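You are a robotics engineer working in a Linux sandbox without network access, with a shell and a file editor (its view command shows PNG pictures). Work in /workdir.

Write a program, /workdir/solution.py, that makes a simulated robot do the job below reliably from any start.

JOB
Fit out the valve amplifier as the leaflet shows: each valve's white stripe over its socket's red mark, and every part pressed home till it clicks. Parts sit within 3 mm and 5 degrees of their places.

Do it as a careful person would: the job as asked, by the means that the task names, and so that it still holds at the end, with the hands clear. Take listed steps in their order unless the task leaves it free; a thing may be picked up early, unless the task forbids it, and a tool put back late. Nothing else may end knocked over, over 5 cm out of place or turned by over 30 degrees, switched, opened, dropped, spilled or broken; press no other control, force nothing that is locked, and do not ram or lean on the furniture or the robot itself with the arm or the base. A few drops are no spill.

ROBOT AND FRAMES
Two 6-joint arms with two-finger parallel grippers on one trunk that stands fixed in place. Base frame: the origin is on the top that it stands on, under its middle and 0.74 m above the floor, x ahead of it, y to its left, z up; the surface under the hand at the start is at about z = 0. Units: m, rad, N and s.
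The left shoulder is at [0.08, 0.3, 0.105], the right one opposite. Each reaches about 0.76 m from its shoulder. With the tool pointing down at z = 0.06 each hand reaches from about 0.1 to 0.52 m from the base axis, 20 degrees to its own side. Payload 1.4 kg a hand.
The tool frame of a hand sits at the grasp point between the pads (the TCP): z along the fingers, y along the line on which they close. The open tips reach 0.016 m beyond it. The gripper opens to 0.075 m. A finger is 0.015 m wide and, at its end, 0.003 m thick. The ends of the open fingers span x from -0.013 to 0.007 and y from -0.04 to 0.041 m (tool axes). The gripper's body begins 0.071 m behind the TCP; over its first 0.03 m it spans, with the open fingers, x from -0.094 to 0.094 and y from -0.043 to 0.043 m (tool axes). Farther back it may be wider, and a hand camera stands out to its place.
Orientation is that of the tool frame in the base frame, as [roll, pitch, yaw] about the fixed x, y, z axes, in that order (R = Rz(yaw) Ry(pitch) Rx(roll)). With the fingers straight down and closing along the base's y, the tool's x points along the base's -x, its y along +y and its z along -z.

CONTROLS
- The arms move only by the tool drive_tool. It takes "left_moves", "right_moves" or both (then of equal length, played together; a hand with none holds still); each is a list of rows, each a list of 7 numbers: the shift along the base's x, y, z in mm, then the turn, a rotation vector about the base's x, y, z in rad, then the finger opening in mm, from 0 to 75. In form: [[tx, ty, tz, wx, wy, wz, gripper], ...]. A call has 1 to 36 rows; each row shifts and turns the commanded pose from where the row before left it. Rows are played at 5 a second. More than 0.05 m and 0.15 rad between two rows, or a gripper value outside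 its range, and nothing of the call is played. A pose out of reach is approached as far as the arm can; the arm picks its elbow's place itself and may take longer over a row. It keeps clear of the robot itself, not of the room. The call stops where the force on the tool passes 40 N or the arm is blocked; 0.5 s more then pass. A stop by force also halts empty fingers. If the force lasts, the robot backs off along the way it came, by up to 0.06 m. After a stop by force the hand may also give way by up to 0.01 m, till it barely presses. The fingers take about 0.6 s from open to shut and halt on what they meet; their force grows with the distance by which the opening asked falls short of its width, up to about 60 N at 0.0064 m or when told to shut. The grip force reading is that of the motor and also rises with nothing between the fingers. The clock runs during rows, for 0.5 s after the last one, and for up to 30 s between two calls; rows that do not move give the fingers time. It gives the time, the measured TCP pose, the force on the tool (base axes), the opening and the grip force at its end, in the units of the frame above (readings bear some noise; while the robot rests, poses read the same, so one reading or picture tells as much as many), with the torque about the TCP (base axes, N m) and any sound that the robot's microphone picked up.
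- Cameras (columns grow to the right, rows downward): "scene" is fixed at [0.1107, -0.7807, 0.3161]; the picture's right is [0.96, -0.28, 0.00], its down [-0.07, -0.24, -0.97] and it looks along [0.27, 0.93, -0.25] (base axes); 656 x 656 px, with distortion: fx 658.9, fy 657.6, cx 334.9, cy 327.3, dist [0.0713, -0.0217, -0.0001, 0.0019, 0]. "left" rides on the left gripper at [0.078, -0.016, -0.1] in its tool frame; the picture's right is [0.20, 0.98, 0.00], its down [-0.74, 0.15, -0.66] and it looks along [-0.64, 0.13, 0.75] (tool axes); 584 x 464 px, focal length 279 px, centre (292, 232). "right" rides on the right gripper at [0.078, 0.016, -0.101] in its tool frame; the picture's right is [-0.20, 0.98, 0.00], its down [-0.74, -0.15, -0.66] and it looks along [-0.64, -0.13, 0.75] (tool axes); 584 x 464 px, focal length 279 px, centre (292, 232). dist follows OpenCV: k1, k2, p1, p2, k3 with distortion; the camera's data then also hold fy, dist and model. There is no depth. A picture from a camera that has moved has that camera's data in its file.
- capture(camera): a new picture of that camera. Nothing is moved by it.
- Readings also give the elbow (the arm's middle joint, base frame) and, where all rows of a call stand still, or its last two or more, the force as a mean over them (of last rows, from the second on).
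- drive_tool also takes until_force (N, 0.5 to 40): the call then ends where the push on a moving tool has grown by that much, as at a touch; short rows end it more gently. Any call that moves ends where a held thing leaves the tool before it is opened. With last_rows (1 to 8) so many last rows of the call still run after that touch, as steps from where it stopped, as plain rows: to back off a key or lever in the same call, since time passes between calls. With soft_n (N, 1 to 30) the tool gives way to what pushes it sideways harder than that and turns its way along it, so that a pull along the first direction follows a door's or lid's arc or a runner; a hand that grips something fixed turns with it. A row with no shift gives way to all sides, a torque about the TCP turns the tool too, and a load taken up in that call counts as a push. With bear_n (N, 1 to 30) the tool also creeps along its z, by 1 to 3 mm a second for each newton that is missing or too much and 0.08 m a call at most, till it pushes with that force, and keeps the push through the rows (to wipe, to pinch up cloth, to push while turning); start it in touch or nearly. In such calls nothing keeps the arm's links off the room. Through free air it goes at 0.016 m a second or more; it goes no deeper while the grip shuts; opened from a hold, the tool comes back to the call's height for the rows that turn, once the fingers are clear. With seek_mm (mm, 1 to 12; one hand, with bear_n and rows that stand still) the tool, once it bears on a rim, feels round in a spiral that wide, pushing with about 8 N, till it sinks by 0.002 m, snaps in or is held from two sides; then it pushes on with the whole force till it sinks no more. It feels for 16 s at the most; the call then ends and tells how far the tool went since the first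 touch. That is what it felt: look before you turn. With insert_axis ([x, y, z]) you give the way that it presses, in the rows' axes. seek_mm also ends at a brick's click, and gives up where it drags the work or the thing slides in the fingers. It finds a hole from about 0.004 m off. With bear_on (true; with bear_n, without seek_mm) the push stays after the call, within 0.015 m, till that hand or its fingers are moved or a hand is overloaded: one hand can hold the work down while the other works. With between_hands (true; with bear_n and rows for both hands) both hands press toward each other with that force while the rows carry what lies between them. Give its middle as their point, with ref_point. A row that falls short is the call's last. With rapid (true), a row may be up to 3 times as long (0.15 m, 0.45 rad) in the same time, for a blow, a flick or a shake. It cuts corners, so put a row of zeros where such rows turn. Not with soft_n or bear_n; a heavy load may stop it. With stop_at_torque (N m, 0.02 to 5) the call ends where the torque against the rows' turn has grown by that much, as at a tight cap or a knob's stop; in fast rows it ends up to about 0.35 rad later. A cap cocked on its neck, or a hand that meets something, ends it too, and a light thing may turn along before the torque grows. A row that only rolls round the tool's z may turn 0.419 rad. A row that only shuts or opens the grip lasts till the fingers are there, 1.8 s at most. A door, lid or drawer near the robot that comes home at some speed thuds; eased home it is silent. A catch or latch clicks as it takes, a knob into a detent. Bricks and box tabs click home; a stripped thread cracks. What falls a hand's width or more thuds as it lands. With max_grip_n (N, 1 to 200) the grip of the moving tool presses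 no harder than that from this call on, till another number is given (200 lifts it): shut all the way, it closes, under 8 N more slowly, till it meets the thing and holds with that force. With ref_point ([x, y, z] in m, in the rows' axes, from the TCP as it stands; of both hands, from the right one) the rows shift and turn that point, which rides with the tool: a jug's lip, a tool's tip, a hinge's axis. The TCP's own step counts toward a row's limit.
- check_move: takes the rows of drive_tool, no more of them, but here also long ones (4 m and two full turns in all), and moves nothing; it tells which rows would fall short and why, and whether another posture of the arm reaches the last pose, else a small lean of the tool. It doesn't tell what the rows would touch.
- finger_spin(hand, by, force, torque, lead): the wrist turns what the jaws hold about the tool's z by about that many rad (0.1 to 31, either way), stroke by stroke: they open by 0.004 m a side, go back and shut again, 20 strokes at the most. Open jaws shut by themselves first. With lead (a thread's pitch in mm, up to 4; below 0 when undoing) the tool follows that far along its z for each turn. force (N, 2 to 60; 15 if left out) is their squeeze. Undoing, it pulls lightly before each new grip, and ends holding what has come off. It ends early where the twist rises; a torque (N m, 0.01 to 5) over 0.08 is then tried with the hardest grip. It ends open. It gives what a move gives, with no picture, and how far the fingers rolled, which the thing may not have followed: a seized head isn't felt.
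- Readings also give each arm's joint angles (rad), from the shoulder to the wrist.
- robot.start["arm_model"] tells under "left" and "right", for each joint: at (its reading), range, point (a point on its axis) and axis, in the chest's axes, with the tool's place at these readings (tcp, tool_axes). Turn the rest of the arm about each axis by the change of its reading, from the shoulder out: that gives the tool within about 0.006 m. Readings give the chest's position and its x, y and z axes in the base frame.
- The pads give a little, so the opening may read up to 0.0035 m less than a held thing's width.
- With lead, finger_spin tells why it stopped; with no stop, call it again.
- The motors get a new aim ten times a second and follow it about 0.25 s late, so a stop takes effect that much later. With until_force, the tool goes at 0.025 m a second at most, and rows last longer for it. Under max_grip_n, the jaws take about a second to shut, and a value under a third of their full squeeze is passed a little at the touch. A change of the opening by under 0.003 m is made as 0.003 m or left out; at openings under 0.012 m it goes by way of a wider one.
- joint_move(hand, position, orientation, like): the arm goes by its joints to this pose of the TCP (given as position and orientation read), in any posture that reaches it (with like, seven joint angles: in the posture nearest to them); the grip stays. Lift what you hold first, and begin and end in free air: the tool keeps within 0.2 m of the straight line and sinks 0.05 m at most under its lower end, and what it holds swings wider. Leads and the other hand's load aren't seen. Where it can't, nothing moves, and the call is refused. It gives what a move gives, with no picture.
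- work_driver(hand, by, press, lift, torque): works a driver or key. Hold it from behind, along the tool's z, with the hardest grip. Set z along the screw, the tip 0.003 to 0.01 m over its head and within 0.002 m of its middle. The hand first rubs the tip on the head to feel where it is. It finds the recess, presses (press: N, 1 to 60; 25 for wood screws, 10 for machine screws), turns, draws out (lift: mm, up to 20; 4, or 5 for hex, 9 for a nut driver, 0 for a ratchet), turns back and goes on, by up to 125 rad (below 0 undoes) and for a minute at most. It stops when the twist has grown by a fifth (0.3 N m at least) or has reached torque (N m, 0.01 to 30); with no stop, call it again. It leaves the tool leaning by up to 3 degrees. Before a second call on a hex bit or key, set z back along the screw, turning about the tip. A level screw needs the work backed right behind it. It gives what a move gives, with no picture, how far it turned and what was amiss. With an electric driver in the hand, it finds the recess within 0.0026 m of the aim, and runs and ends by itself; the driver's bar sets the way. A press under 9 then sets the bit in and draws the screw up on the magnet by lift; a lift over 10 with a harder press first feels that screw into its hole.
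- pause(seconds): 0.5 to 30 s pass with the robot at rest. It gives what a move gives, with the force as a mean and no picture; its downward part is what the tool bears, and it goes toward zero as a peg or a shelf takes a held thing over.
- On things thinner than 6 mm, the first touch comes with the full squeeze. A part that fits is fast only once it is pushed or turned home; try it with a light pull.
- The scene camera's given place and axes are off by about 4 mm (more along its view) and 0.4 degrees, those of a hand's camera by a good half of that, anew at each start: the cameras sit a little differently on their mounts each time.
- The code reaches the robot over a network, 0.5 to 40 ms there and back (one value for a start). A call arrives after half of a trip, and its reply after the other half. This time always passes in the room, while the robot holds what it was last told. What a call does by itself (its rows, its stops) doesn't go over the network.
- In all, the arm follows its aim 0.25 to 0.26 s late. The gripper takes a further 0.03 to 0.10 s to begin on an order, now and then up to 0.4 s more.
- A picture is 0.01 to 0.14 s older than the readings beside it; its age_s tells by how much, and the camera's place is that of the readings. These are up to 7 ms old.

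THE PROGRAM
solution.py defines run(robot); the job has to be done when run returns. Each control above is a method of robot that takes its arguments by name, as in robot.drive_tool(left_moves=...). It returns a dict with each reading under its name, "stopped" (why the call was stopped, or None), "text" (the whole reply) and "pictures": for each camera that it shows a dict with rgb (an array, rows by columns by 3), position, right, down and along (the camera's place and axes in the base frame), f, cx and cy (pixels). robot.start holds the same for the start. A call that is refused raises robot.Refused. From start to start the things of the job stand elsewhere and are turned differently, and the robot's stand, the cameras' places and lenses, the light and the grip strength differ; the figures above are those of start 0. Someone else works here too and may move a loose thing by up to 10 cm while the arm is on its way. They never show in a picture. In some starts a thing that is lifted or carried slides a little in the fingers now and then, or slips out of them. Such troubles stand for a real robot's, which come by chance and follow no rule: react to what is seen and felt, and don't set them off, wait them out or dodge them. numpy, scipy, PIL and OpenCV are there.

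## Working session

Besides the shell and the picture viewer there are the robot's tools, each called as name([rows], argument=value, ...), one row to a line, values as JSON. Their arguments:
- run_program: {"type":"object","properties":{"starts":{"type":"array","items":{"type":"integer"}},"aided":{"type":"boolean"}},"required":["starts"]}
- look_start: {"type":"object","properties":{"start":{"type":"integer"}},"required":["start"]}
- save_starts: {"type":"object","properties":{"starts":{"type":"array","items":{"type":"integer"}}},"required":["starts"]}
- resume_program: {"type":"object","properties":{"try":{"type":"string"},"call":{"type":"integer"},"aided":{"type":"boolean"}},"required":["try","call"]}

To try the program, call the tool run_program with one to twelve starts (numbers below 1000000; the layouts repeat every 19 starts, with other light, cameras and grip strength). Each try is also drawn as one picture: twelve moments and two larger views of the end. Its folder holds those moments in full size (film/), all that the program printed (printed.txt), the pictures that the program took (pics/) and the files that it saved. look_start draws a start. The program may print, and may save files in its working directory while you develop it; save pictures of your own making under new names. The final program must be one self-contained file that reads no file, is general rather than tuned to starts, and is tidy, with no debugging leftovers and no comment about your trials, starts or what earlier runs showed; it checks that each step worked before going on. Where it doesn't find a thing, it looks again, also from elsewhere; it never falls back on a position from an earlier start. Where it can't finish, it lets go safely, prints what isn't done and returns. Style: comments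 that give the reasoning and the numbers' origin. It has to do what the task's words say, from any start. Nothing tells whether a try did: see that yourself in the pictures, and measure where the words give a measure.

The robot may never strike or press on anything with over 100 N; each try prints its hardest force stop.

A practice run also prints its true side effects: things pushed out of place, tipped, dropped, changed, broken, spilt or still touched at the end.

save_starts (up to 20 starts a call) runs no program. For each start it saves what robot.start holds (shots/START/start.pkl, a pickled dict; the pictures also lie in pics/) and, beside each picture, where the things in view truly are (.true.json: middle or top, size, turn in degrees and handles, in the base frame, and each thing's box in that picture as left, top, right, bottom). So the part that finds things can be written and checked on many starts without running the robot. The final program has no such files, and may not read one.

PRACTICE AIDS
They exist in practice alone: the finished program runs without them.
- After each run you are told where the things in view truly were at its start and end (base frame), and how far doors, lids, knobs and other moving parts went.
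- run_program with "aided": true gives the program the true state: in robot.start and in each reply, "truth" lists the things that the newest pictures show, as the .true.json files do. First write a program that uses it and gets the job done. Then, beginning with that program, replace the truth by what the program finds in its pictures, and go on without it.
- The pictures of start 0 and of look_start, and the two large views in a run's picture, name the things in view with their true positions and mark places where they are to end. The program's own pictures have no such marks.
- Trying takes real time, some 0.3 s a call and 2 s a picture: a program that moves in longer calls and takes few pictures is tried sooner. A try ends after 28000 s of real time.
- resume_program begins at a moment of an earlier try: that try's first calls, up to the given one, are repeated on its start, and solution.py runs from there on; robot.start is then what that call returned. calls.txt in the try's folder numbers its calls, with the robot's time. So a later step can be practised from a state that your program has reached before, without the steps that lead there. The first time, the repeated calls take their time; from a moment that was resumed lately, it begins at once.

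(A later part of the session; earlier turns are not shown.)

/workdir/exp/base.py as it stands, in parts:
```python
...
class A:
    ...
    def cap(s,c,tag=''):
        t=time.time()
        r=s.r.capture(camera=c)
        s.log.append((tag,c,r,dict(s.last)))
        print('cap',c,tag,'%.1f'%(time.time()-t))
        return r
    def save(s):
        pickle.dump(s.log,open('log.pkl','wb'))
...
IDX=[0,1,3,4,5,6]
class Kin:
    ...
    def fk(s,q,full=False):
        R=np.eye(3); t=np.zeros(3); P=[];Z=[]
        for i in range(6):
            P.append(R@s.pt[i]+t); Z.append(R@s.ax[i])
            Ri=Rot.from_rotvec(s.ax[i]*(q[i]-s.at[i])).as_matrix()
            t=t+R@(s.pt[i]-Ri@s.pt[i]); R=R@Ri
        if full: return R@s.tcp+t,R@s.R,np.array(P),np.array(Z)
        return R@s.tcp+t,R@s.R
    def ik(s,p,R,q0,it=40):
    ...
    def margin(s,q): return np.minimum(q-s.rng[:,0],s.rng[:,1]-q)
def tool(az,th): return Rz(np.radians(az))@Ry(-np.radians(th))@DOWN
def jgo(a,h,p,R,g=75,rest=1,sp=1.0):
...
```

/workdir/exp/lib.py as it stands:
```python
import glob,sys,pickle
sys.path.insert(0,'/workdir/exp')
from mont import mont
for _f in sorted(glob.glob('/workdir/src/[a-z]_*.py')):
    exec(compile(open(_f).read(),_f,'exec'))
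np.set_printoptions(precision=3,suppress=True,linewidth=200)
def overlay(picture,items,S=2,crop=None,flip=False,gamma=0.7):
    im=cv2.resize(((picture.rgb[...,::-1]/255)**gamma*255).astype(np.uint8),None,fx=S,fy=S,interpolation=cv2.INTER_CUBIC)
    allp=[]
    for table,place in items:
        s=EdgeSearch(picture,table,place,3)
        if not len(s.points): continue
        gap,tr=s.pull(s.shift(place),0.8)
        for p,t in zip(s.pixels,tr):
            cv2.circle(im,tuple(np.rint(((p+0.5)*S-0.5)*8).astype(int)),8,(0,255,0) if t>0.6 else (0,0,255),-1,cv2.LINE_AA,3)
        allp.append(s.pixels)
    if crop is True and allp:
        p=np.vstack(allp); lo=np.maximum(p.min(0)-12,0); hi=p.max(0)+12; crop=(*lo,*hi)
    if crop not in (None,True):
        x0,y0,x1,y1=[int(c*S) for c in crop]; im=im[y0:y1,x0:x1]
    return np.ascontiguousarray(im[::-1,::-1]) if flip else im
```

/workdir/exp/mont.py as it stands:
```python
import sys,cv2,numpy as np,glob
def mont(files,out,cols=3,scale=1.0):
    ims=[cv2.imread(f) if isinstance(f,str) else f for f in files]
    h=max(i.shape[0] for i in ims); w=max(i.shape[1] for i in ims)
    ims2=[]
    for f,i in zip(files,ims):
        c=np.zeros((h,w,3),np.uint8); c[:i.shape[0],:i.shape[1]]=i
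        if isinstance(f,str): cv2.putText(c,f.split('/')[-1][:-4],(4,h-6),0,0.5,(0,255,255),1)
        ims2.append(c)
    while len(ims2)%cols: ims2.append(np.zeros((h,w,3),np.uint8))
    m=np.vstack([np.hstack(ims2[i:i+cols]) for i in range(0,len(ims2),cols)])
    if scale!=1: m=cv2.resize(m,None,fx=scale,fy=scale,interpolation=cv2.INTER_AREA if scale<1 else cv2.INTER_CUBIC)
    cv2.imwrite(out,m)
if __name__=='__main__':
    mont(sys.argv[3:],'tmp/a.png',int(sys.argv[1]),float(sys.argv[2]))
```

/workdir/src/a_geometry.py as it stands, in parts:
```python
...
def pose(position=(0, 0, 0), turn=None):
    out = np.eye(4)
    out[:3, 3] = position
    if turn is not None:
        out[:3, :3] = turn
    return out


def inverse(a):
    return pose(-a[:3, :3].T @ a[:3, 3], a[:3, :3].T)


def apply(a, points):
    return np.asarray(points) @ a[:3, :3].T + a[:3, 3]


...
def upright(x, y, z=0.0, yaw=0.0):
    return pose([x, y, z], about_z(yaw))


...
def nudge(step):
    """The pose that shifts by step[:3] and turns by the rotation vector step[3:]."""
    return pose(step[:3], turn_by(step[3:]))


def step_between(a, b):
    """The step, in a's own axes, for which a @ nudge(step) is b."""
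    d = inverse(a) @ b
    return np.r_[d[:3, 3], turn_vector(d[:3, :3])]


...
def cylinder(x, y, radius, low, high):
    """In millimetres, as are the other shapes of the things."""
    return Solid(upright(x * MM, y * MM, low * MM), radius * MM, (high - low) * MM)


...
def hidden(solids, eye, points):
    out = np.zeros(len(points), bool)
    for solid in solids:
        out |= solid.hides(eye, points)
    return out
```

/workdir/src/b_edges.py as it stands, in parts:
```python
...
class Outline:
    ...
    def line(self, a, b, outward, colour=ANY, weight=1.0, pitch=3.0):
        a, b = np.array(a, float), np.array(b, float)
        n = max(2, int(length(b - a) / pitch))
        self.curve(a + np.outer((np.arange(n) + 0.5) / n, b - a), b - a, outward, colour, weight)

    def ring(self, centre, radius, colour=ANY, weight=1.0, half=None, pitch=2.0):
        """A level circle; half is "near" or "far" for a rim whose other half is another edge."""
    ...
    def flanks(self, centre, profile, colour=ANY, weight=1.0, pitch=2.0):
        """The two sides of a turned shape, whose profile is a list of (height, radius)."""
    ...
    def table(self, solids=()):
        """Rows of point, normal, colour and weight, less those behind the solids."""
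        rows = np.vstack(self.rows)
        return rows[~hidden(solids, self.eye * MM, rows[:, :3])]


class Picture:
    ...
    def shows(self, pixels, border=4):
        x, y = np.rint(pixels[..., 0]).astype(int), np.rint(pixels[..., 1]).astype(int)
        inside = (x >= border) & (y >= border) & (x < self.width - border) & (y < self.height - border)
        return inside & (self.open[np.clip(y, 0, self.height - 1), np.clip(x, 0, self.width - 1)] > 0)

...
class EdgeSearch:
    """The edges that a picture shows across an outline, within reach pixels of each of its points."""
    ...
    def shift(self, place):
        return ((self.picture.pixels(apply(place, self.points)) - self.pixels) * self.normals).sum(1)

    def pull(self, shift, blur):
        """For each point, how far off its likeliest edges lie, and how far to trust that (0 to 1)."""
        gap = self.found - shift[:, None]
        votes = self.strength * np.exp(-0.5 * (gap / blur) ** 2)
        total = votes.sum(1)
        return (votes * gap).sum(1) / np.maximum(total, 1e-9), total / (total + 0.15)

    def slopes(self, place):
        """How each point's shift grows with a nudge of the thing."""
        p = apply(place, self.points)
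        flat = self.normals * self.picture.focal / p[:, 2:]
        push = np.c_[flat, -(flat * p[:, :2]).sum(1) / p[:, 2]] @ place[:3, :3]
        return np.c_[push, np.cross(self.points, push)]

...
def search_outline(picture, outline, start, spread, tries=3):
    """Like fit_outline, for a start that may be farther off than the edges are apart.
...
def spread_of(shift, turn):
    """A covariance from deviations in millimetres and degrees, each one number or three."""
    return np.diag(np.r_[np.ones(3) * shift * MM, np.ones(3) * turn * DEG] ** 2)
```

```bash
cd /workdir; cat > exp/calib.py <<'EOF'
from lib import *
def calibrate(make,G,fixed,pics,places,blurs=(2,1.5,1.0,0.8,0.6,0.6),reg=0.5,hold=(0,0,0,0,0,0),extra=None):
    """make(g,eye)->(Outline with .tags, solids)"""
    G=dict(G); free=[k for k in G if k not in fixed]; n=len(free); places=list(places)
    for blur in blurs:
      for it in range(2):
        H=np.zeros((n+6*len(pics),)*2); b=np.zeros(len(H)); stat={}
        for i,(p,pl) in enumerate(zip(pics,places)):
            eye=inverse(pl)[:3,3]; o,sol=make(G,eye,i); rows=np.vstack(o.rows)
            tags=np.concatenate([[t]*len(rw) for t,rw in zip(o.tags,o.rows)])
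            vis=~hidden(sol,eye,rows[:,:3])&p.shows(p.pixels(apply(pl,rows[:,:3])))
            H[n+6*i:n+6*i+6,n+6*i:n+6*i+6]+=np.diag(np.r_[[1e4]*3,[1e2]*3]+np.array(hold)*1e9)
            if vis.sum()<8: continue
            s=EdgeSearch(p,rows[vis],pl,2.5*blur+1); gap,tr=s.pull(s.shift(pl),blur); Sl=s.slopes(pl)
            J=np.zeros((len(gap),len(H))); J[:,n+6*i:n+6*i+6]=Sl
            for j,k in enumerate(free):
                g=dict(G); g[k]+=1e-4; r2=np.vstack(make(g,eye,i)[0].rows)
                if len(r2)!=len(rows):
                    g[k]-=2e-4; r2=np.vstack(make(g,eye,i)[0].rows); sg=-1
                else: sg=1
                if len(r2)==len(rows): J[:,j]=sg*((r2[vis,:3]-rows[vis,:3])*Sl[:,:3]).sum(1)/1e-4
            w=tr*s.weight
            H+=J.T@(w[:,None]*J); b+=J.T@(w*gap)
            for t,g_,t_ in zip(tags[vis],gap,tr): stat.setdefault(t,[]).append((g_,t_))
        H[range(n),range(n)]+=reg
        d=np.linalg.solve(H,b)
        for j,k in enumerate(free): G[k]+=d[j]
        places=[pl@nudge(d[n+6*i:n+6*i+6]) for i,pl in enumerate(places)]
    print({k:round(float(v),2) for k,v in G.items()})
    for t,v in stat.items():
        v=np.array(v); ok=v[:,1]>0.5; print('  ',t,len(v),'found %.2f'%ok.mean(),'%.2f %.2f'%(v[ok,0].mean(),v[ok,0].std()) if ok.any() else '')
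    return G,places
class TO(Outline):
    def __init__(s,eye): super().__init__(eye); s.tags=[]
    def tag(s,n): s.tags.extend([n]*(len(s.rows)-len(s.tags)))
EOF
cat > src/c_hand.py <<'EOF'


# ---------------------------------------------------------------- the hand's shape
# In tool axes and millimetres, from square-on pictures of the gripper. A finger is a wedge: its
# edge on the camera's side is straight, the other sweeps back to the body.
# Rows: z, least x, greatest x, thickness.
FINGER = np.array([[16, -5, 7, 3], [0, -21, 8, 7], [-20, -39, 9, 12], [-40, -62, 9, 20],
                   [-51, -94, 10, 27], [-66, -94, 10, 27]], float)
BODY = (-94, 8, 47, -92, -64)


def finger_corners(side, opening, slices=FINGER):
    inner = opening / MM / 2
    return MM * np.array([[x, side * (inner + out), z] for z, low, high, thick in slices
                          for x in (low, high) for out in (0, thick)])


def mask_own_hand(picture, camera_in_tool, opening, margin=5):
    """Marks the part of a hand camera's picture that the gripper itself fills."""
    low, high, half, back, front = BODY
    body = MM * np.array([[x, y, z] for x in (low, high) for y in (-half - 8, half + 8) for z in (back - 20, front)])
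    pieces = [body] + [finger_corners(side, opening, FINGER[i:i + 2])
                       for side in (-1, 1) for i in range(len(FINGER) - 1)]
    filled = np.zeros_like(picture.open)
    for piece in pieces:
        pixels = picture.pixels(apply(inverse(camera_in_tool), piece))
        cv2.fillConvexPoly(filled, cv2.convexHull(np.rint(pixels).astype(np.int32)), 1)
    picture.open = 1 - cv2.dilate(filled, cv2.getStructuringElement(cv2.MORPH_ELLIPSE, (2 * margin + 1,) * 2))
EOF
cat >> exp/lib.py <<'EOF'
def read_tool(last,h): return pose(last[h+'_position'],Rotation.from_euler('xyz',last[h+'_orientation']).as_matrix())
def load(run,tags=None):
    out=[]
    for tag,c,r,last in pickle.load(open(glob.glob(f'/workdir/runs/{run}*/log.pkl')[0],'rb')):
        if tags and tag not in tags: continue
        p=Picture(r['pictures'][c]); p.truth=r.get('truth'); p.last=last; p.tag=tag; p.cam=c
        if c!='scene':
            p.tool=read_tool(last,c); p.mount=inverse(p.tool)@p.read; mask_own_hand(p,p.mount,last[c+'_gripper_width'])
        out.append(p)
    return out
EOF
cat > exp/cal_parts.py <<'EOF'
from calib import *
def valve(g,eye,i):
    globals().update(g); o=TO(eye); c=np.zeros(3); Z=lambda z: np.array([0,0,z]); key=DARK if big else RED
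    o.flanks((0,0),[(0.5,rb),(hb-0.5,rb)],key); o.tag('base_fl')
    o.ring(Z(0),rb0,key,half='near'); o.tag('base_foot')
    o.ring(Z(hb),rb1,key,half='far'); o.tag('base_far')
    o.ring(Z(hb),rb2,ANY,half='near',weight=0.3); o.tag('base_near')
    o.ring(Z(d1),rd,LIGHT,half='near'); o.tag('disc1')
    o.ring(Z(d2),rd,LIGHT,half='near'); o.tag('disc2')
    o.ring(Z(zg),rg,ANY,half='near'); o.tag('getter')
    o.flanks((0,0),[(zg,rg),(zg1,rg1),(zg2,rg2),(zt,0.1)],ANY); o.tag('dome')
    o.flanks((0,0),[(hb+2,p0),(z1,p1),(z2,p2),(z3,p3),(z4,p4),(zg,rg+0.3)],DARK,weight=0.5); o.tag('glass')
    if -o.eye[1]>rb+0.3*abs(o.eye[0]):
        for s in (-1,1): o.line([s*sw,-rs,s0],[s*sw,-rs,s1],[s,0,0],LIGHT,pitch=1.5)
        o.tag('stripe')
        o.line([-.5,-rs,s0],[.5,-rs,s0],[0,0,-1],LIGHT); o.line([-.5,-rs,s1],[.5,-rs,s1],[0,0,1],LIGHT); o.tag('stripe_end')
    o.flanks((0,0),[(-hs,rst),(0,rst)],ANY,weight=0.5); o.tag('stand_fl')
    o.ring(Z(0),rst,ANY,half='near',weight=0.5); o.tag('stand_near')
    o.ring(Z(-hs),rst,ANY,half='near',weight=0.5); o.tag('stand_foot')
    return o,[cylinder(0,0,rb-1,0,hb-1),cylinder(0,0,rd-.5,d1-2,d1-0.2),cylinder(0,0,rd-.5,d2-2,d2-0.2),cylinder(0,0,6,d1,d2),cylinder(0,0,rg-2,zg+1,zg+4)]
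BIG=dict(big=1,rb=16.,rb0=16.,rb1=16.,rb2=16.,hb=22.,d1=34.,d2=71.,rd=12.,zg=86.,rg=11.5,zg1=89.,rg1=9.,zg2=92.,rg2=4.5,zt=93.,p0=15.,z1=45.,p1=17.,z2=57.,p2=18.,z3=66.,p3=17.,z4=76.,p4=13.,sw=1.2,rs=16.2,s0=2.,s1=21.,hs=15.,rst=20.)
SM=dict(big=0,rb=13.5,rb0=13.5,rb1=13.5,rb2=13.5,hb=20.,d1=29.,d2=50.,rd=10.,zg=58.,rg=11.,zg1=61.,rg1=8.5,zg2=63.,rg2=4.5,zt=64.,p0=12.7,z1=30.,p1=12.7,z2=40.,p2=12.7,z3=48.,p3=12.7,z4=54.,p4=12.5,sw=1.2,rs=13.7,s0=2.,s1=19.,hs=15.,rst=20.)
if __name__=='__main__':
  P=load('004',['valves']); ims=[]
  for G,spots in ((BIG,[(0.459,0.371),(0.389,0.375)]),(SM,[(0.319,0.379)])):
    pics=[];places=[]
    for k,p in enumerate(P):
        for xy in spots:
            st=inverse(p.read)@upright(*xy,0.019,-93*DEG)
            def ol(eye):
                o,s=valve(G,eye,0); return o.table(s)
            f=search_outline(p,ol,st,spread_of(5,2),tries=5)
            print(k,xy,'%.2f %.0f'%(f.share,f.found),step_between(st,f.place)*[1000,1000,1000,57,57,57])
            if f.share>0.5 and f.found>70: pics.append(p); places.append(f.place)
    G2,places=calibrate(valve,G,['big','zt','z1','z2','z3','z4','zg1','zg2','rs'],pics,places)
    for p,pl in list(zip(pics,places))[:4]:
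        o,s=valve(G2,inverse(pl)[:3,3],0); ims.append(overlay(p,[(o.table(s),pl)],S=3,crop=True,flip=True))
  mont(ims,'tmp/a.png',4)
EOF
python3 exp/cal_parts.py
```

```text
0 (0.459, 0.371) 0.63 128 [ -9.357  -1.831 -10.125  -2.588  -0.189   1.453]
0 (0.389, 0.375) 0.60 128 [-6.191 -3.042 -4.47  -2.479  0.826  1.904]
1 (0.459, 0.371) 0.65 144 [-11.182   1.482  -1.729  -2.35    0.68    1.998]
1 (0.389, 0.375) 0.63 123 [-10.845   1.55    0.625  -1.857   0.462   0.019]
2 (0.459, 0.371) 0.72 167 [-12.164   2.61   -2.615  -1.446   2.146   0.914]
2 (0.389, 0.375) 0.79 153 [-11.689   2.564  -0.205  -2.327   1.897   1.254]
3 (0.459, 0.371) 0.43 29 [ 5.052  2.373  3.679  0.623 -1.779  0.001]
3 (0.389, 0.375) 0.68 139 [ 0.726 -1.276 -9.674 -2.645 -0.588  1.588]
4 (0.459, 0.371) 0.00 0 [0. 0. 0. 0. 0. 0.]
4 (0.389, 0.375) 0.32 31 [-12.757  -0.451  -7.91    1.43   -2.627  -3.491]
5 (0.459, 0.371) 0.65 116 [ -6.109   2.839 -16.787  -2.407  -0.795   1.26 ]
5 (0.389, 0.375) 0.65 152 [ -3.769   1.426 -12.133  -2.679  -0.4     1.371]
{'big': 1.0, 'rb': 15.64, 'rb0': 15.38, 'rb1': 15.84, 'rb2': 15.04, 'hb': 21.05, 'd1': 32.8, 'd2': 70.42, 'rd': 11.79, 'zg': 86.16, 'rg': 12.11, 'zg1': 89.0, 'rg1': 9.74, 'zg2': 92.0, 'rg2': 3.2, 'zt': 93.0, 'p0': 14.28, 'z1': 45.0, 'p1': 16.98, 'z2': 57.0, 'p2': 18.21, 'z3': 66.0, 'p3': 17.78, 'z4': 76.0, 'p4': 13.5, 'sw': 1.69, 'rs': 16.2, 's0': 1.56, 's1': 20.39, 'hs': 15.36, 'rst': 20.07}
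   base_fl 178 found 0.94 0.01 0.41
   base_foot 208 found 0.93 -0.02 0.29
   base_far 172 found 0.92 0.00 0.23
   base_near 201 found 0.78 -0.03 0.49
   disc1 155 found 0.83 0.01 0.31
   disc2 141 found 0.90 -0.02 0.36
   getter 126 found 0.81 0.04 0.41
   dome 37 found 0.92 -0.03 0.30
   glass 481 found 0.79 0.03 0.31
   stripe 192 found 0.98 0.01 0.14
   stripe_end 32 found 0.97 0.05 0.30
   stand_fl 126 found 0.83 -0.13 0.26
   stand_near 266 found 0.66 0.13 0.34
   stand_foot 266 found 0.97 -0.02 0.17
0 (0.319, 0.379) 0.54 84 [-2.749 -3.121  1.278 -3.131  0.839  0.001]
1 (0.319, 0.379) 0.52 84 [-5.895  1.443  6.429 -2.335  2.289 -0.022]
2 (0.319, 0.379) 0.48 85 [-13.5     3.194   0.104  -2.443  -3.383   0.006]
3 (0.319, 0.379) 0.61 109 [ 3.631 -2.875 -2.078 -1.902  0.496  1.126]
4 (0.319, 0.379) 0.61 67 [ 4.272 -1.173  1.815 -0.503  0.585 -0.051]
5 (0.319, 0.379) 0.54 94 [-1.189  0.553 -6.685 -0.817  1.485  0.956]
{'big': 0.0, 'rb': 13.55, 'rb0': 13.33, 'rb1': 13.8, 'rb2': 11.9, 'hb': 16.03, 'd1': 28.69, 'd2': 49.23, 'rd': 10.3, 'zg': 59.31, 'rg': 11.43, 'zg1': 61.0, 'rg1': 7.7, 'zg2': 63.0, 'rg2': 4.27, 'zt': 64.0, 'p0': 10.75, 'z1': 30.0, 'p1': 12.61, 'z2': 40.0, 'p2': 12.51, 'z3': 48.0, 'p3': 12.41, 'z4': 54.0, 'p4': 12.4, 'sw': 1.66, 'rs': 13.7, 's0': 0.99, 's1': 15.78, 'hs': 15.74, 'rst': 20.16}
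   base_fl 56 found 1.00 0.01 0.25
   base_foot 77 found 0.95 -0.05 0.35
   base_far 54 found 0.74 0.01 0.24
   base_near 70 found 0.80 -0.01 0.43
   disc1 60 found 0.77 -0.04 0.24
   disc2 58 found 0.52 0.04 0.20
   getter 62 found 0.89 0.01 0.33
   glass 152 found 0.78 0.03 0.43
   stand_fl 56 found 0.61 -0.29 0.22
   stand_near 115 found 0.88 0.18 0.26
   stand_foot 115 found 0.97 -0.03 0.21
   stripe 36 found 1.00 -0.01 0.16
   stripe_end 8 found 1.00 -0.01 0.08
```

View /workdir/tmp/a.png

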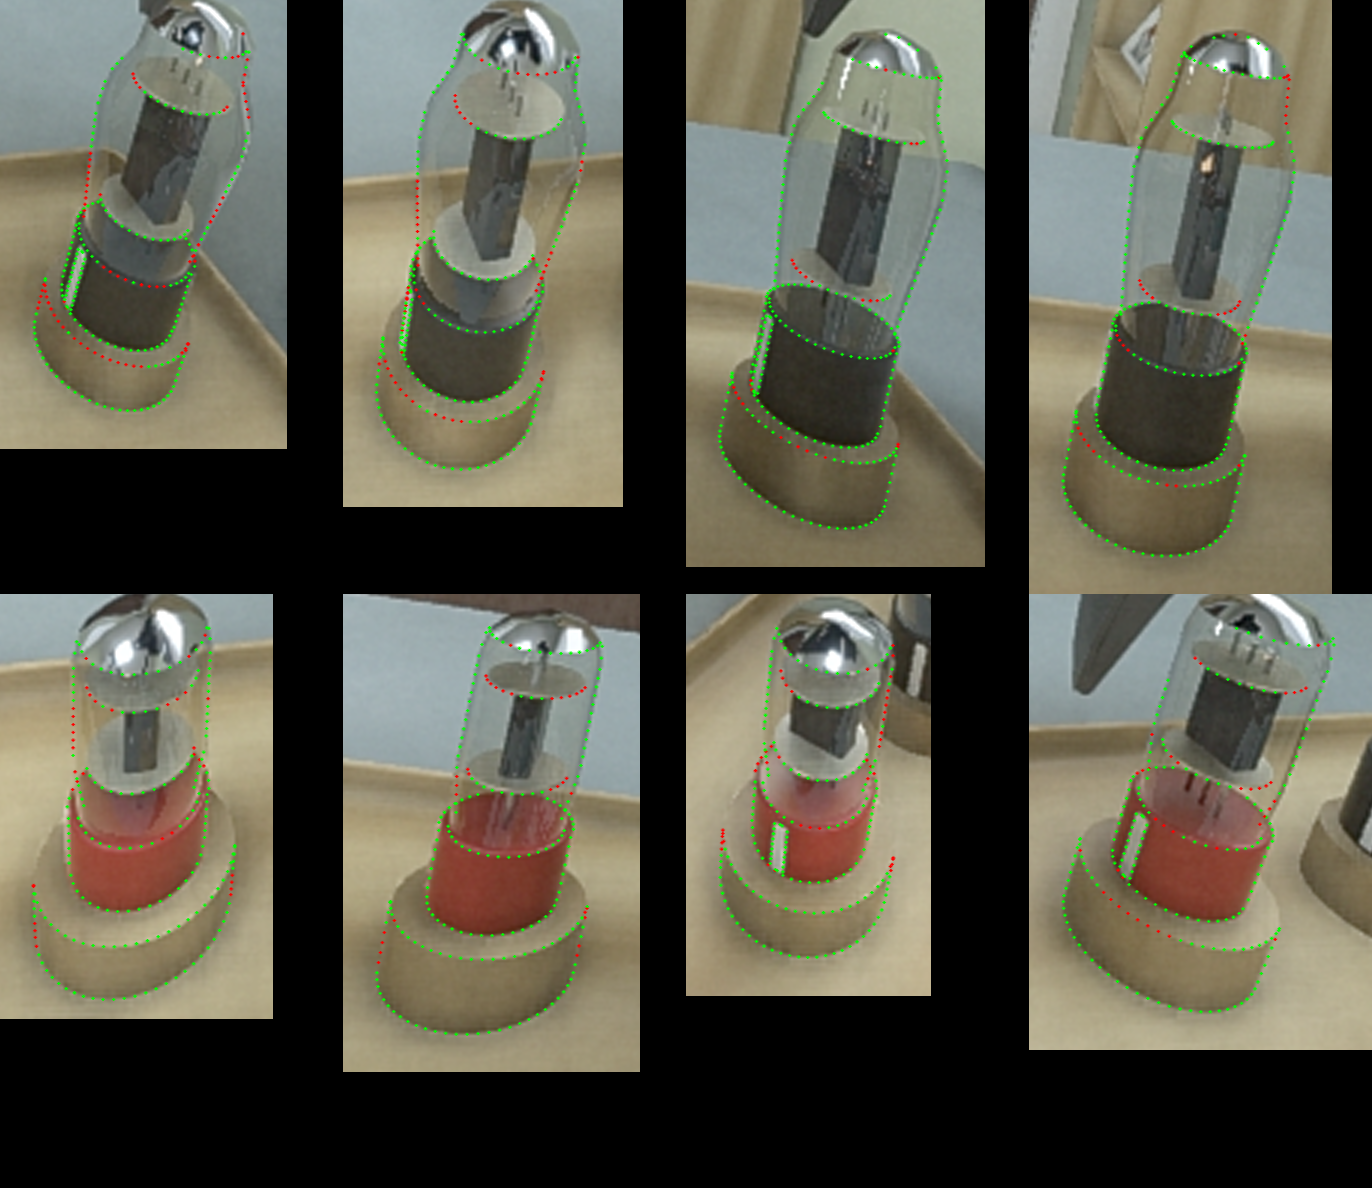

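```bash
cd /workdir; cat > exp/cal_parts2.py <<'EOF'
from calib import *
Z=lambda z: np.array([0,0,z])
def band(o,lo,hi,ro,ri,name,key):
    o.flanks((0,0),[(lo,ro),(hi,ro)],key); o.tag(name+'_fl')
    if o.eye[2]>hi:
        o.ring(Z(hi),ro,key,half='far'); o.ring(Z(lo),ro,key,half='near'); o.tag(name+'_out')
        n=len(o.rows); o.ring(Z(lo),ri,-key,half='far'); o.ring(Z(hi),ri,-key,half='near'); 
        for k in (n,n+1):
            rw=o.rows[k]; z=(hi if k==n else lo)*MM; e=o.eye*MM
            q=e+(rw[:,:3]-e)*((z-e[2])/(rw[:,2]-e[2]))[:,None]
            o.rows[k]=rw[np.hypot(q[:,0],q[:,1])<ri*MM]
        o.tag(name+'_in')
def guard(g,eye,i):
    globals().update(g); o=TO(eye)
    band(o,0,b1,bo,bi,'bot',YELLOW); band(o,m0,m1,mo,mi,'mid',YELLOW); band(o,t0,t1,to,ti,'top',YELLOW)
    o.ring(Z(t1),ti,ANY,half='far',weight=0.5); o.tag('top_rim_in')
    o.ring(Z(t1),to,ANY,half='near',weight=0.5); o.tag('top_rim_near')
    for k in range(6):
        a=ph+k*math.pi/3; c=(rr*math.cos(a),rr*math.sin(a))
        o.flanks(c,[(b1+2,rw),(m0-2,rw)],YELLOW,pitch=5); o.flanks(c,[(m1+2,rw),(t0-2,rw)],YELLOW,pitch=5)
    o.tag('rods')
    return o,[]
def can(g,eye,i):
    globals().update(g); o=TO(eye)
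    o.ring(Z(h),ro,ANY,half='far'); o.tag('far'); o.ring(Z(h),ro,ANY,half='near'); o.tag('near'); o.ring(Z(h),ri,DARK); o.tag('hole')
    o.flanks((0,0),[(2,rf),(h,rf)],ANY); o.tag('fl')
    o.ring(Z(0),rf,ANY,half='near'); o.tag('foot')
    return o,[]
def knob(g,eye,i):
    globals().update(g); o=TO(eye)
    o.ring(Z(h),ro,ANY,half='far'); o.tag('far'); o.ring(Z(h),rn,ANY,half='near'); o.tag('near')
    o.flanks((0,0),[(1,rf),(h,rf)],ANY); o.tag('fl')
    o.ring(Z(0),rf,ANY,half='near'); o.tag('foot')
    return o,[]
GD=dict(b1=10.,bo=24.5,bi=21.5,m0=54.,m1=57.,mo=24.5,mi=21.5,t0=98.,t1=116.,to=24.5,ti=20.5,rr=23.,rw=1.2,ph=0.)
if __name__=='__main__':
  ims=[]
  for name,make,G,fixed,P,spots in (('guard',guard,GD,['t1','ph'],load('005',['guards','can']),[(0.387,-0.243,-90),(0.471,-0.237,-85)]),
      ('can',can,dict(h=86.,ro=17.5,ri=6.5,rf=17.5),['h'],load('005',['guards','can']),[(0.316,-0.25,0)]),
      ('vol',knob,dict(h=20.,ro=15.5,rn=15.5,rf=15.5),['h'],load('005',['guards','can']),[(0.251,-0.255,0)]),
      ('bal',knob,dict(h=20.,ro=11.7,rn=11.7,rf=11.7),['h'],load('004',['valves']),[(0.244,0.383,0)])):
    pics=[];places=[]
    for k,p in enumerate(P):
        for x,y,yaw in spots:
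            def ol(eye):
                o,s=make(G,eye,0); return o.table(s)
            best=None
            for dy in ((0,30) if name=='guard' else (0,)):
                st=inverse(p.read)@upright(x,y,0.004,(yaw+dy)*DEG)
                f=search_outline(p,ol,st,spread_of(5,2),tries=5)
                if best is None or f.found>best[0].found: best=(f,dy,st)
            f,dy,st=best
            print(name,k,x,dy,'%.2f %.0f'%(f.share,f.found),step_between(st,f.place)*[1000,1000,1000,57,57,57])
            if f.share>0.5 and f.found>50: pics.append(p); places.append(f.place)
    G2,places=calibrate(make,G,fixed,pics,places)
    for p,pl in list(zip(pics,places))[:4 if name=='guard' else 2]:
        o,s=make(G2,inverse(pl)[:3,3],0); ims.append(overlay(p,[(o.table(s),pl)],S=2.5,crop=True,flip=True))
  mont(ims,'tmp/a.png',5)
EOF
python3 exp/cal_parts2.py
```

```text
guard 0 0.387 0 0.37 233 [ 5.54   4.148 -3.194 -0.025 -2.576  2.601]
guard 0 0.471 0 0.34 208 [ 0.358  5.756 -6.797 -0.175 -2.144  2.934]
guard 1 0.387 0 0.39 253 [ 4.637  1.77  -0.623 -0.828 -1.418  3.53 ]
guard 1 0.471 0 0.46 295 [-1.208  0.444 -3.433 -0.277 -1.124  3.733]
guard 2 0.387 0 0.47 299 [ 8.371  0.555 -1.144 -1.492 -3.029  3.19 ]
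guard 2 0.471 0 0.55 295 [ 1.15  -2.761 -1.815 -2.357 -1.7    3.486]
guard 3 0.387 0 0.31 193 [ 1.657  5.589 -6.459 -1.679 -2.214  2.914]
guard 3 0.471 0 0.30 179 [-1.998  4.732 -8.613 -2.092 -2.557  3.135]
guard 4 0.387 0 0.46 219 [ 2.995  0.488  0.013 -2.596 -2.76   2.744]
guard 4 0.471 0 0.52 289 [-2.443 -1.958 -3.468 -2.448 -2.534  3.09 ]
guard 5 0.387 0 0.51 130 [-3.822 -3.353 -4.288 -2.327 -1.495  3.036]
guard 5 0.471 0 0.54 201 [-9.389 -3.802 -7.613 -1.877 -1.418  3.409]
guard 6 0.387 0 0.45 217 [-3.682 -3.645 -5.116 -1.531 -2.133  3.108]
guard 6 0.471 30 0.36 54 [-12.266  -1.122  -8.735  -3.446   1.084   8.211]
{'b1': 11.34, 'bo': 24.69, 'bi': 21.18, 'm0': 56.08, 'm1': 59.66, 'mo': 24.67, 'mi': 21.31, 't0': 100.51, 't1': 116.0, 'to': 24.38, 'ti': 21.09, 'rr': 23.54, 'rw': 1.28, 'ph': 0.0}
   bot_fl 35 found 0.97 -0.08 0.36
   bot_out 285 found 0.77 0.02 0.39
   bot_in 194 found 0.83 0.02 0.29
   mid_fl 6 found 1.00 -0.00 0.23
   mid_out 231 found 0.85 -0.00 0.36
   mid_in 184 found 0.88 -0.01 0.35
   top_fl 32 found 0.94 -0.30 0.28
   top_out 141 found 0.83 0.01 0.38
   top_in 14 found 1.00 0.03 0.19
   top_rim_in 45 found 1.00 0.07 0.18
   top_rim_near 60 found 0.90 0.19 0.27
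   rods 536 found 0.68 0.00 0.35
can 0 0.316 0 0.69 76 [-0.234 -8.42   5.171 -2.421  0.886 -0.   ]
can 1 0.316 0 1.00 55 [ 0.981 -9.273  8.274 -2.009  1.858  0.   ]
can 2 0.316 0 0.62 113 [-0.315 -4.527  8.663 -1.702  2.063  0.   ]
can 3 0.316 0 0.67 122 [-4.229 -5.799  3.27  -2.664  0.966  0.002]
can 4 0.316 0 0.58 107 [-2.722 -1.514  4.165 -3.069  2.171  0.005]
can 5 0.316 0 0.69 80 [-5.571  0.83   1.613 -2.707 -0.153 -0.002]
can 6 0.316 0 0.59 65 [-5.193  1.429  0.394 -3.812 -0.622  0.003]
{'h': 86.0, 'ro': 18.08, 'ri': 6.54, 'rf': 18.02}
   far 169 found 0.94 0.02 0.17
   near 122 found 0.96 0.02 0.19
   hole 92 found 1.00 -0.05 0.24
   fl 438 found 0.84 0.01 0.24
   foot 128 found 0.38 -0.07 0.32
vol 0 0.251 0 0.00 0 [0. 0. 0. 0. 0. 0.]
vol 1 0.251 0 0.00 0 [0. 0. 0. 0. 0. 0.]
vol 2 0.251 0 0.21 11 [-2.165  0.546  0.622  0.291  1.84   0.   ]
vol 3 0.251 0 0.85 22 [  3.512 -10.013  -1.791  -0.166  -0.051   0.002]
vol 4 0.251 0 0.51 46 [  2.385 -10.099   4.848  -2.005   3.113   0.   ]
vol 5 0.251 0 0.53 47 [-0.043 -5.824 -3.314 -0.073  2.594  0.001]
vol 6 0.251 0 0.72 63 [-0.595 -6.198 -2.367 -1.098  2.406 -0.   ]
{'h': 20.0, 'ro': 15.26, 'rn': 15.51, 'rf': 15.54}
   far 26 found 1.00 0.01 0.24
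   near 22 found 1.00 0.00 0.22
   fl 18 found 0.94 0.03 0.43
   foot 22 found 0.55 0.00 0.39
bal 0 0.244 0 0.83 41 [-5.303  5.12  -0.383 -1.021  0.544  0.002]
bal 1 0.244 0 0.85 60 [ 0.165  9.801  5.816  0.369 -0.037  0.012]
bal 2 0.244 0 0.95 67 [ 2.054 10.787  4.865 -0.939  1.697  0.005]
bal 3 0.244 0 0.94 13 [-2.093 -4.786 -1.195  0.22   0.065 -0.   ]
bal 4 0.244 0 0.67 47 [ 1.095 -4.657 -1.032 -0.018  3.825  0.009]
bal 5 0.244 0 0.86 61 [ 1.248  1.564 -5.662 -0.774  2.105  0.004]
{'h': 20.0, 'ro': 11.39, 'rn': 11.96, 'rf': 11.97}
   far 54 found 1.00 -0.01 0.24
   near 54 found 0.96 -0.01 0.30
   fl 54 found 1.00 0.05 0.29
   foot 54 found 1.00 -0.07 0.28
```

View /workdir/tmp/a.png

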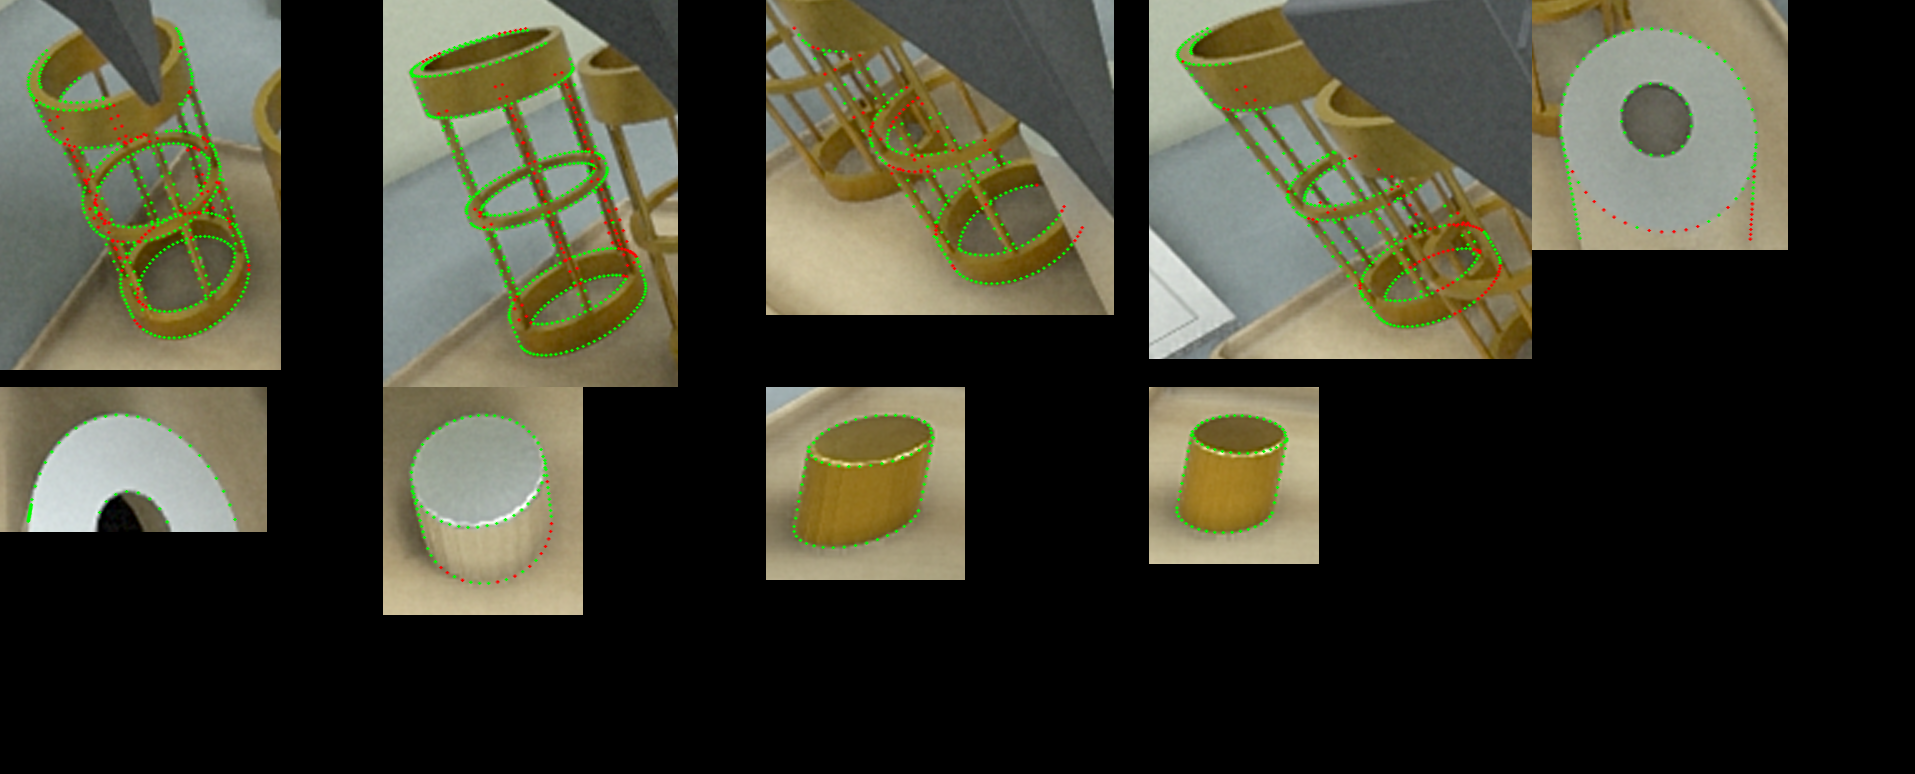

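```bash
cd /workdir; cat exp/base.py > solution.py; cat >> solution.py <<'EOF'
def run(robot):
    a=A(robot)
    T={t['name']:t for t in robot.start['truth']}
    C=np.array(T['valve amplifier']['centre']); C[2]=0.055
    rng=np.random.default_rng(int(C[0]*1000))
    for h,sg in (('left',1),('right',-1)):
        p,R=a.pose(h); base=np.array([0.06,0.3*sg]); d=p[:2]-base
        jgo(a,h,[*(base+d*0.85),0.24],tool(np.degrees(np.arctan2(d[1],d[0])),25))
        jgo(a,h,[0.28,0.36*sg,0.26],tool(0,30))
    for h,sg in (('left',1),('right',-1)):
        k=Kin(robot.start,h); n=0; b=np.degrees(np.arctan2(C[1]-0.3*sg,C[0]-0.06))
        jgo(a,h,[0.28,0.15*sg,0.24],tool(b,30))
        for _ in range(2000):
            az=b+rng.uniform(-100,100); th=rng.uniform(-15,50); dist=rng.uniform(0.18,0.32)
            R=tool(az,th); al=R@np.array([-0.64,0.13*sg,0.75]); dn=R@np.array([-0.74,0.15*sg,-0.66])
            d=al-rng.uniform(0.25,0.55)*dn; d/=np.linalg.norm(d)
            cam=C-d*dist+np.r_[rng.uniform(-0.03,0.03,2),0]; p=cam-R@np.array([0.078,-0.016*sg,-0.1])
            if p[2]<0.135 or cam[2]<0.15 or p[0]>0.42 or cam[0]>0.45: continue
            q=k.ik(p,R,k.at*[0,1,1,1,1,0])
            if q is None or k.margin(q).min()<0.03: continue
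            q0=np.array(a.last[h+'_joint angles'])[IDX]
            if min(k.fk(q0+(q-q0)*t)[0][2] for t in np.linspace(0,1,10))<0.13: continue
            jgo(a,h,p,R); a.cap(h,'amp'); n+=1
            if n==16: break
        jgo(a,h,[0.28,0.15*sg,0.24],tool(b,30))
        jgo(a,h,[0.28,0.36*sg,0.26],tool(0,30))
    a.save()
EOF
```

```text
(no output)
```

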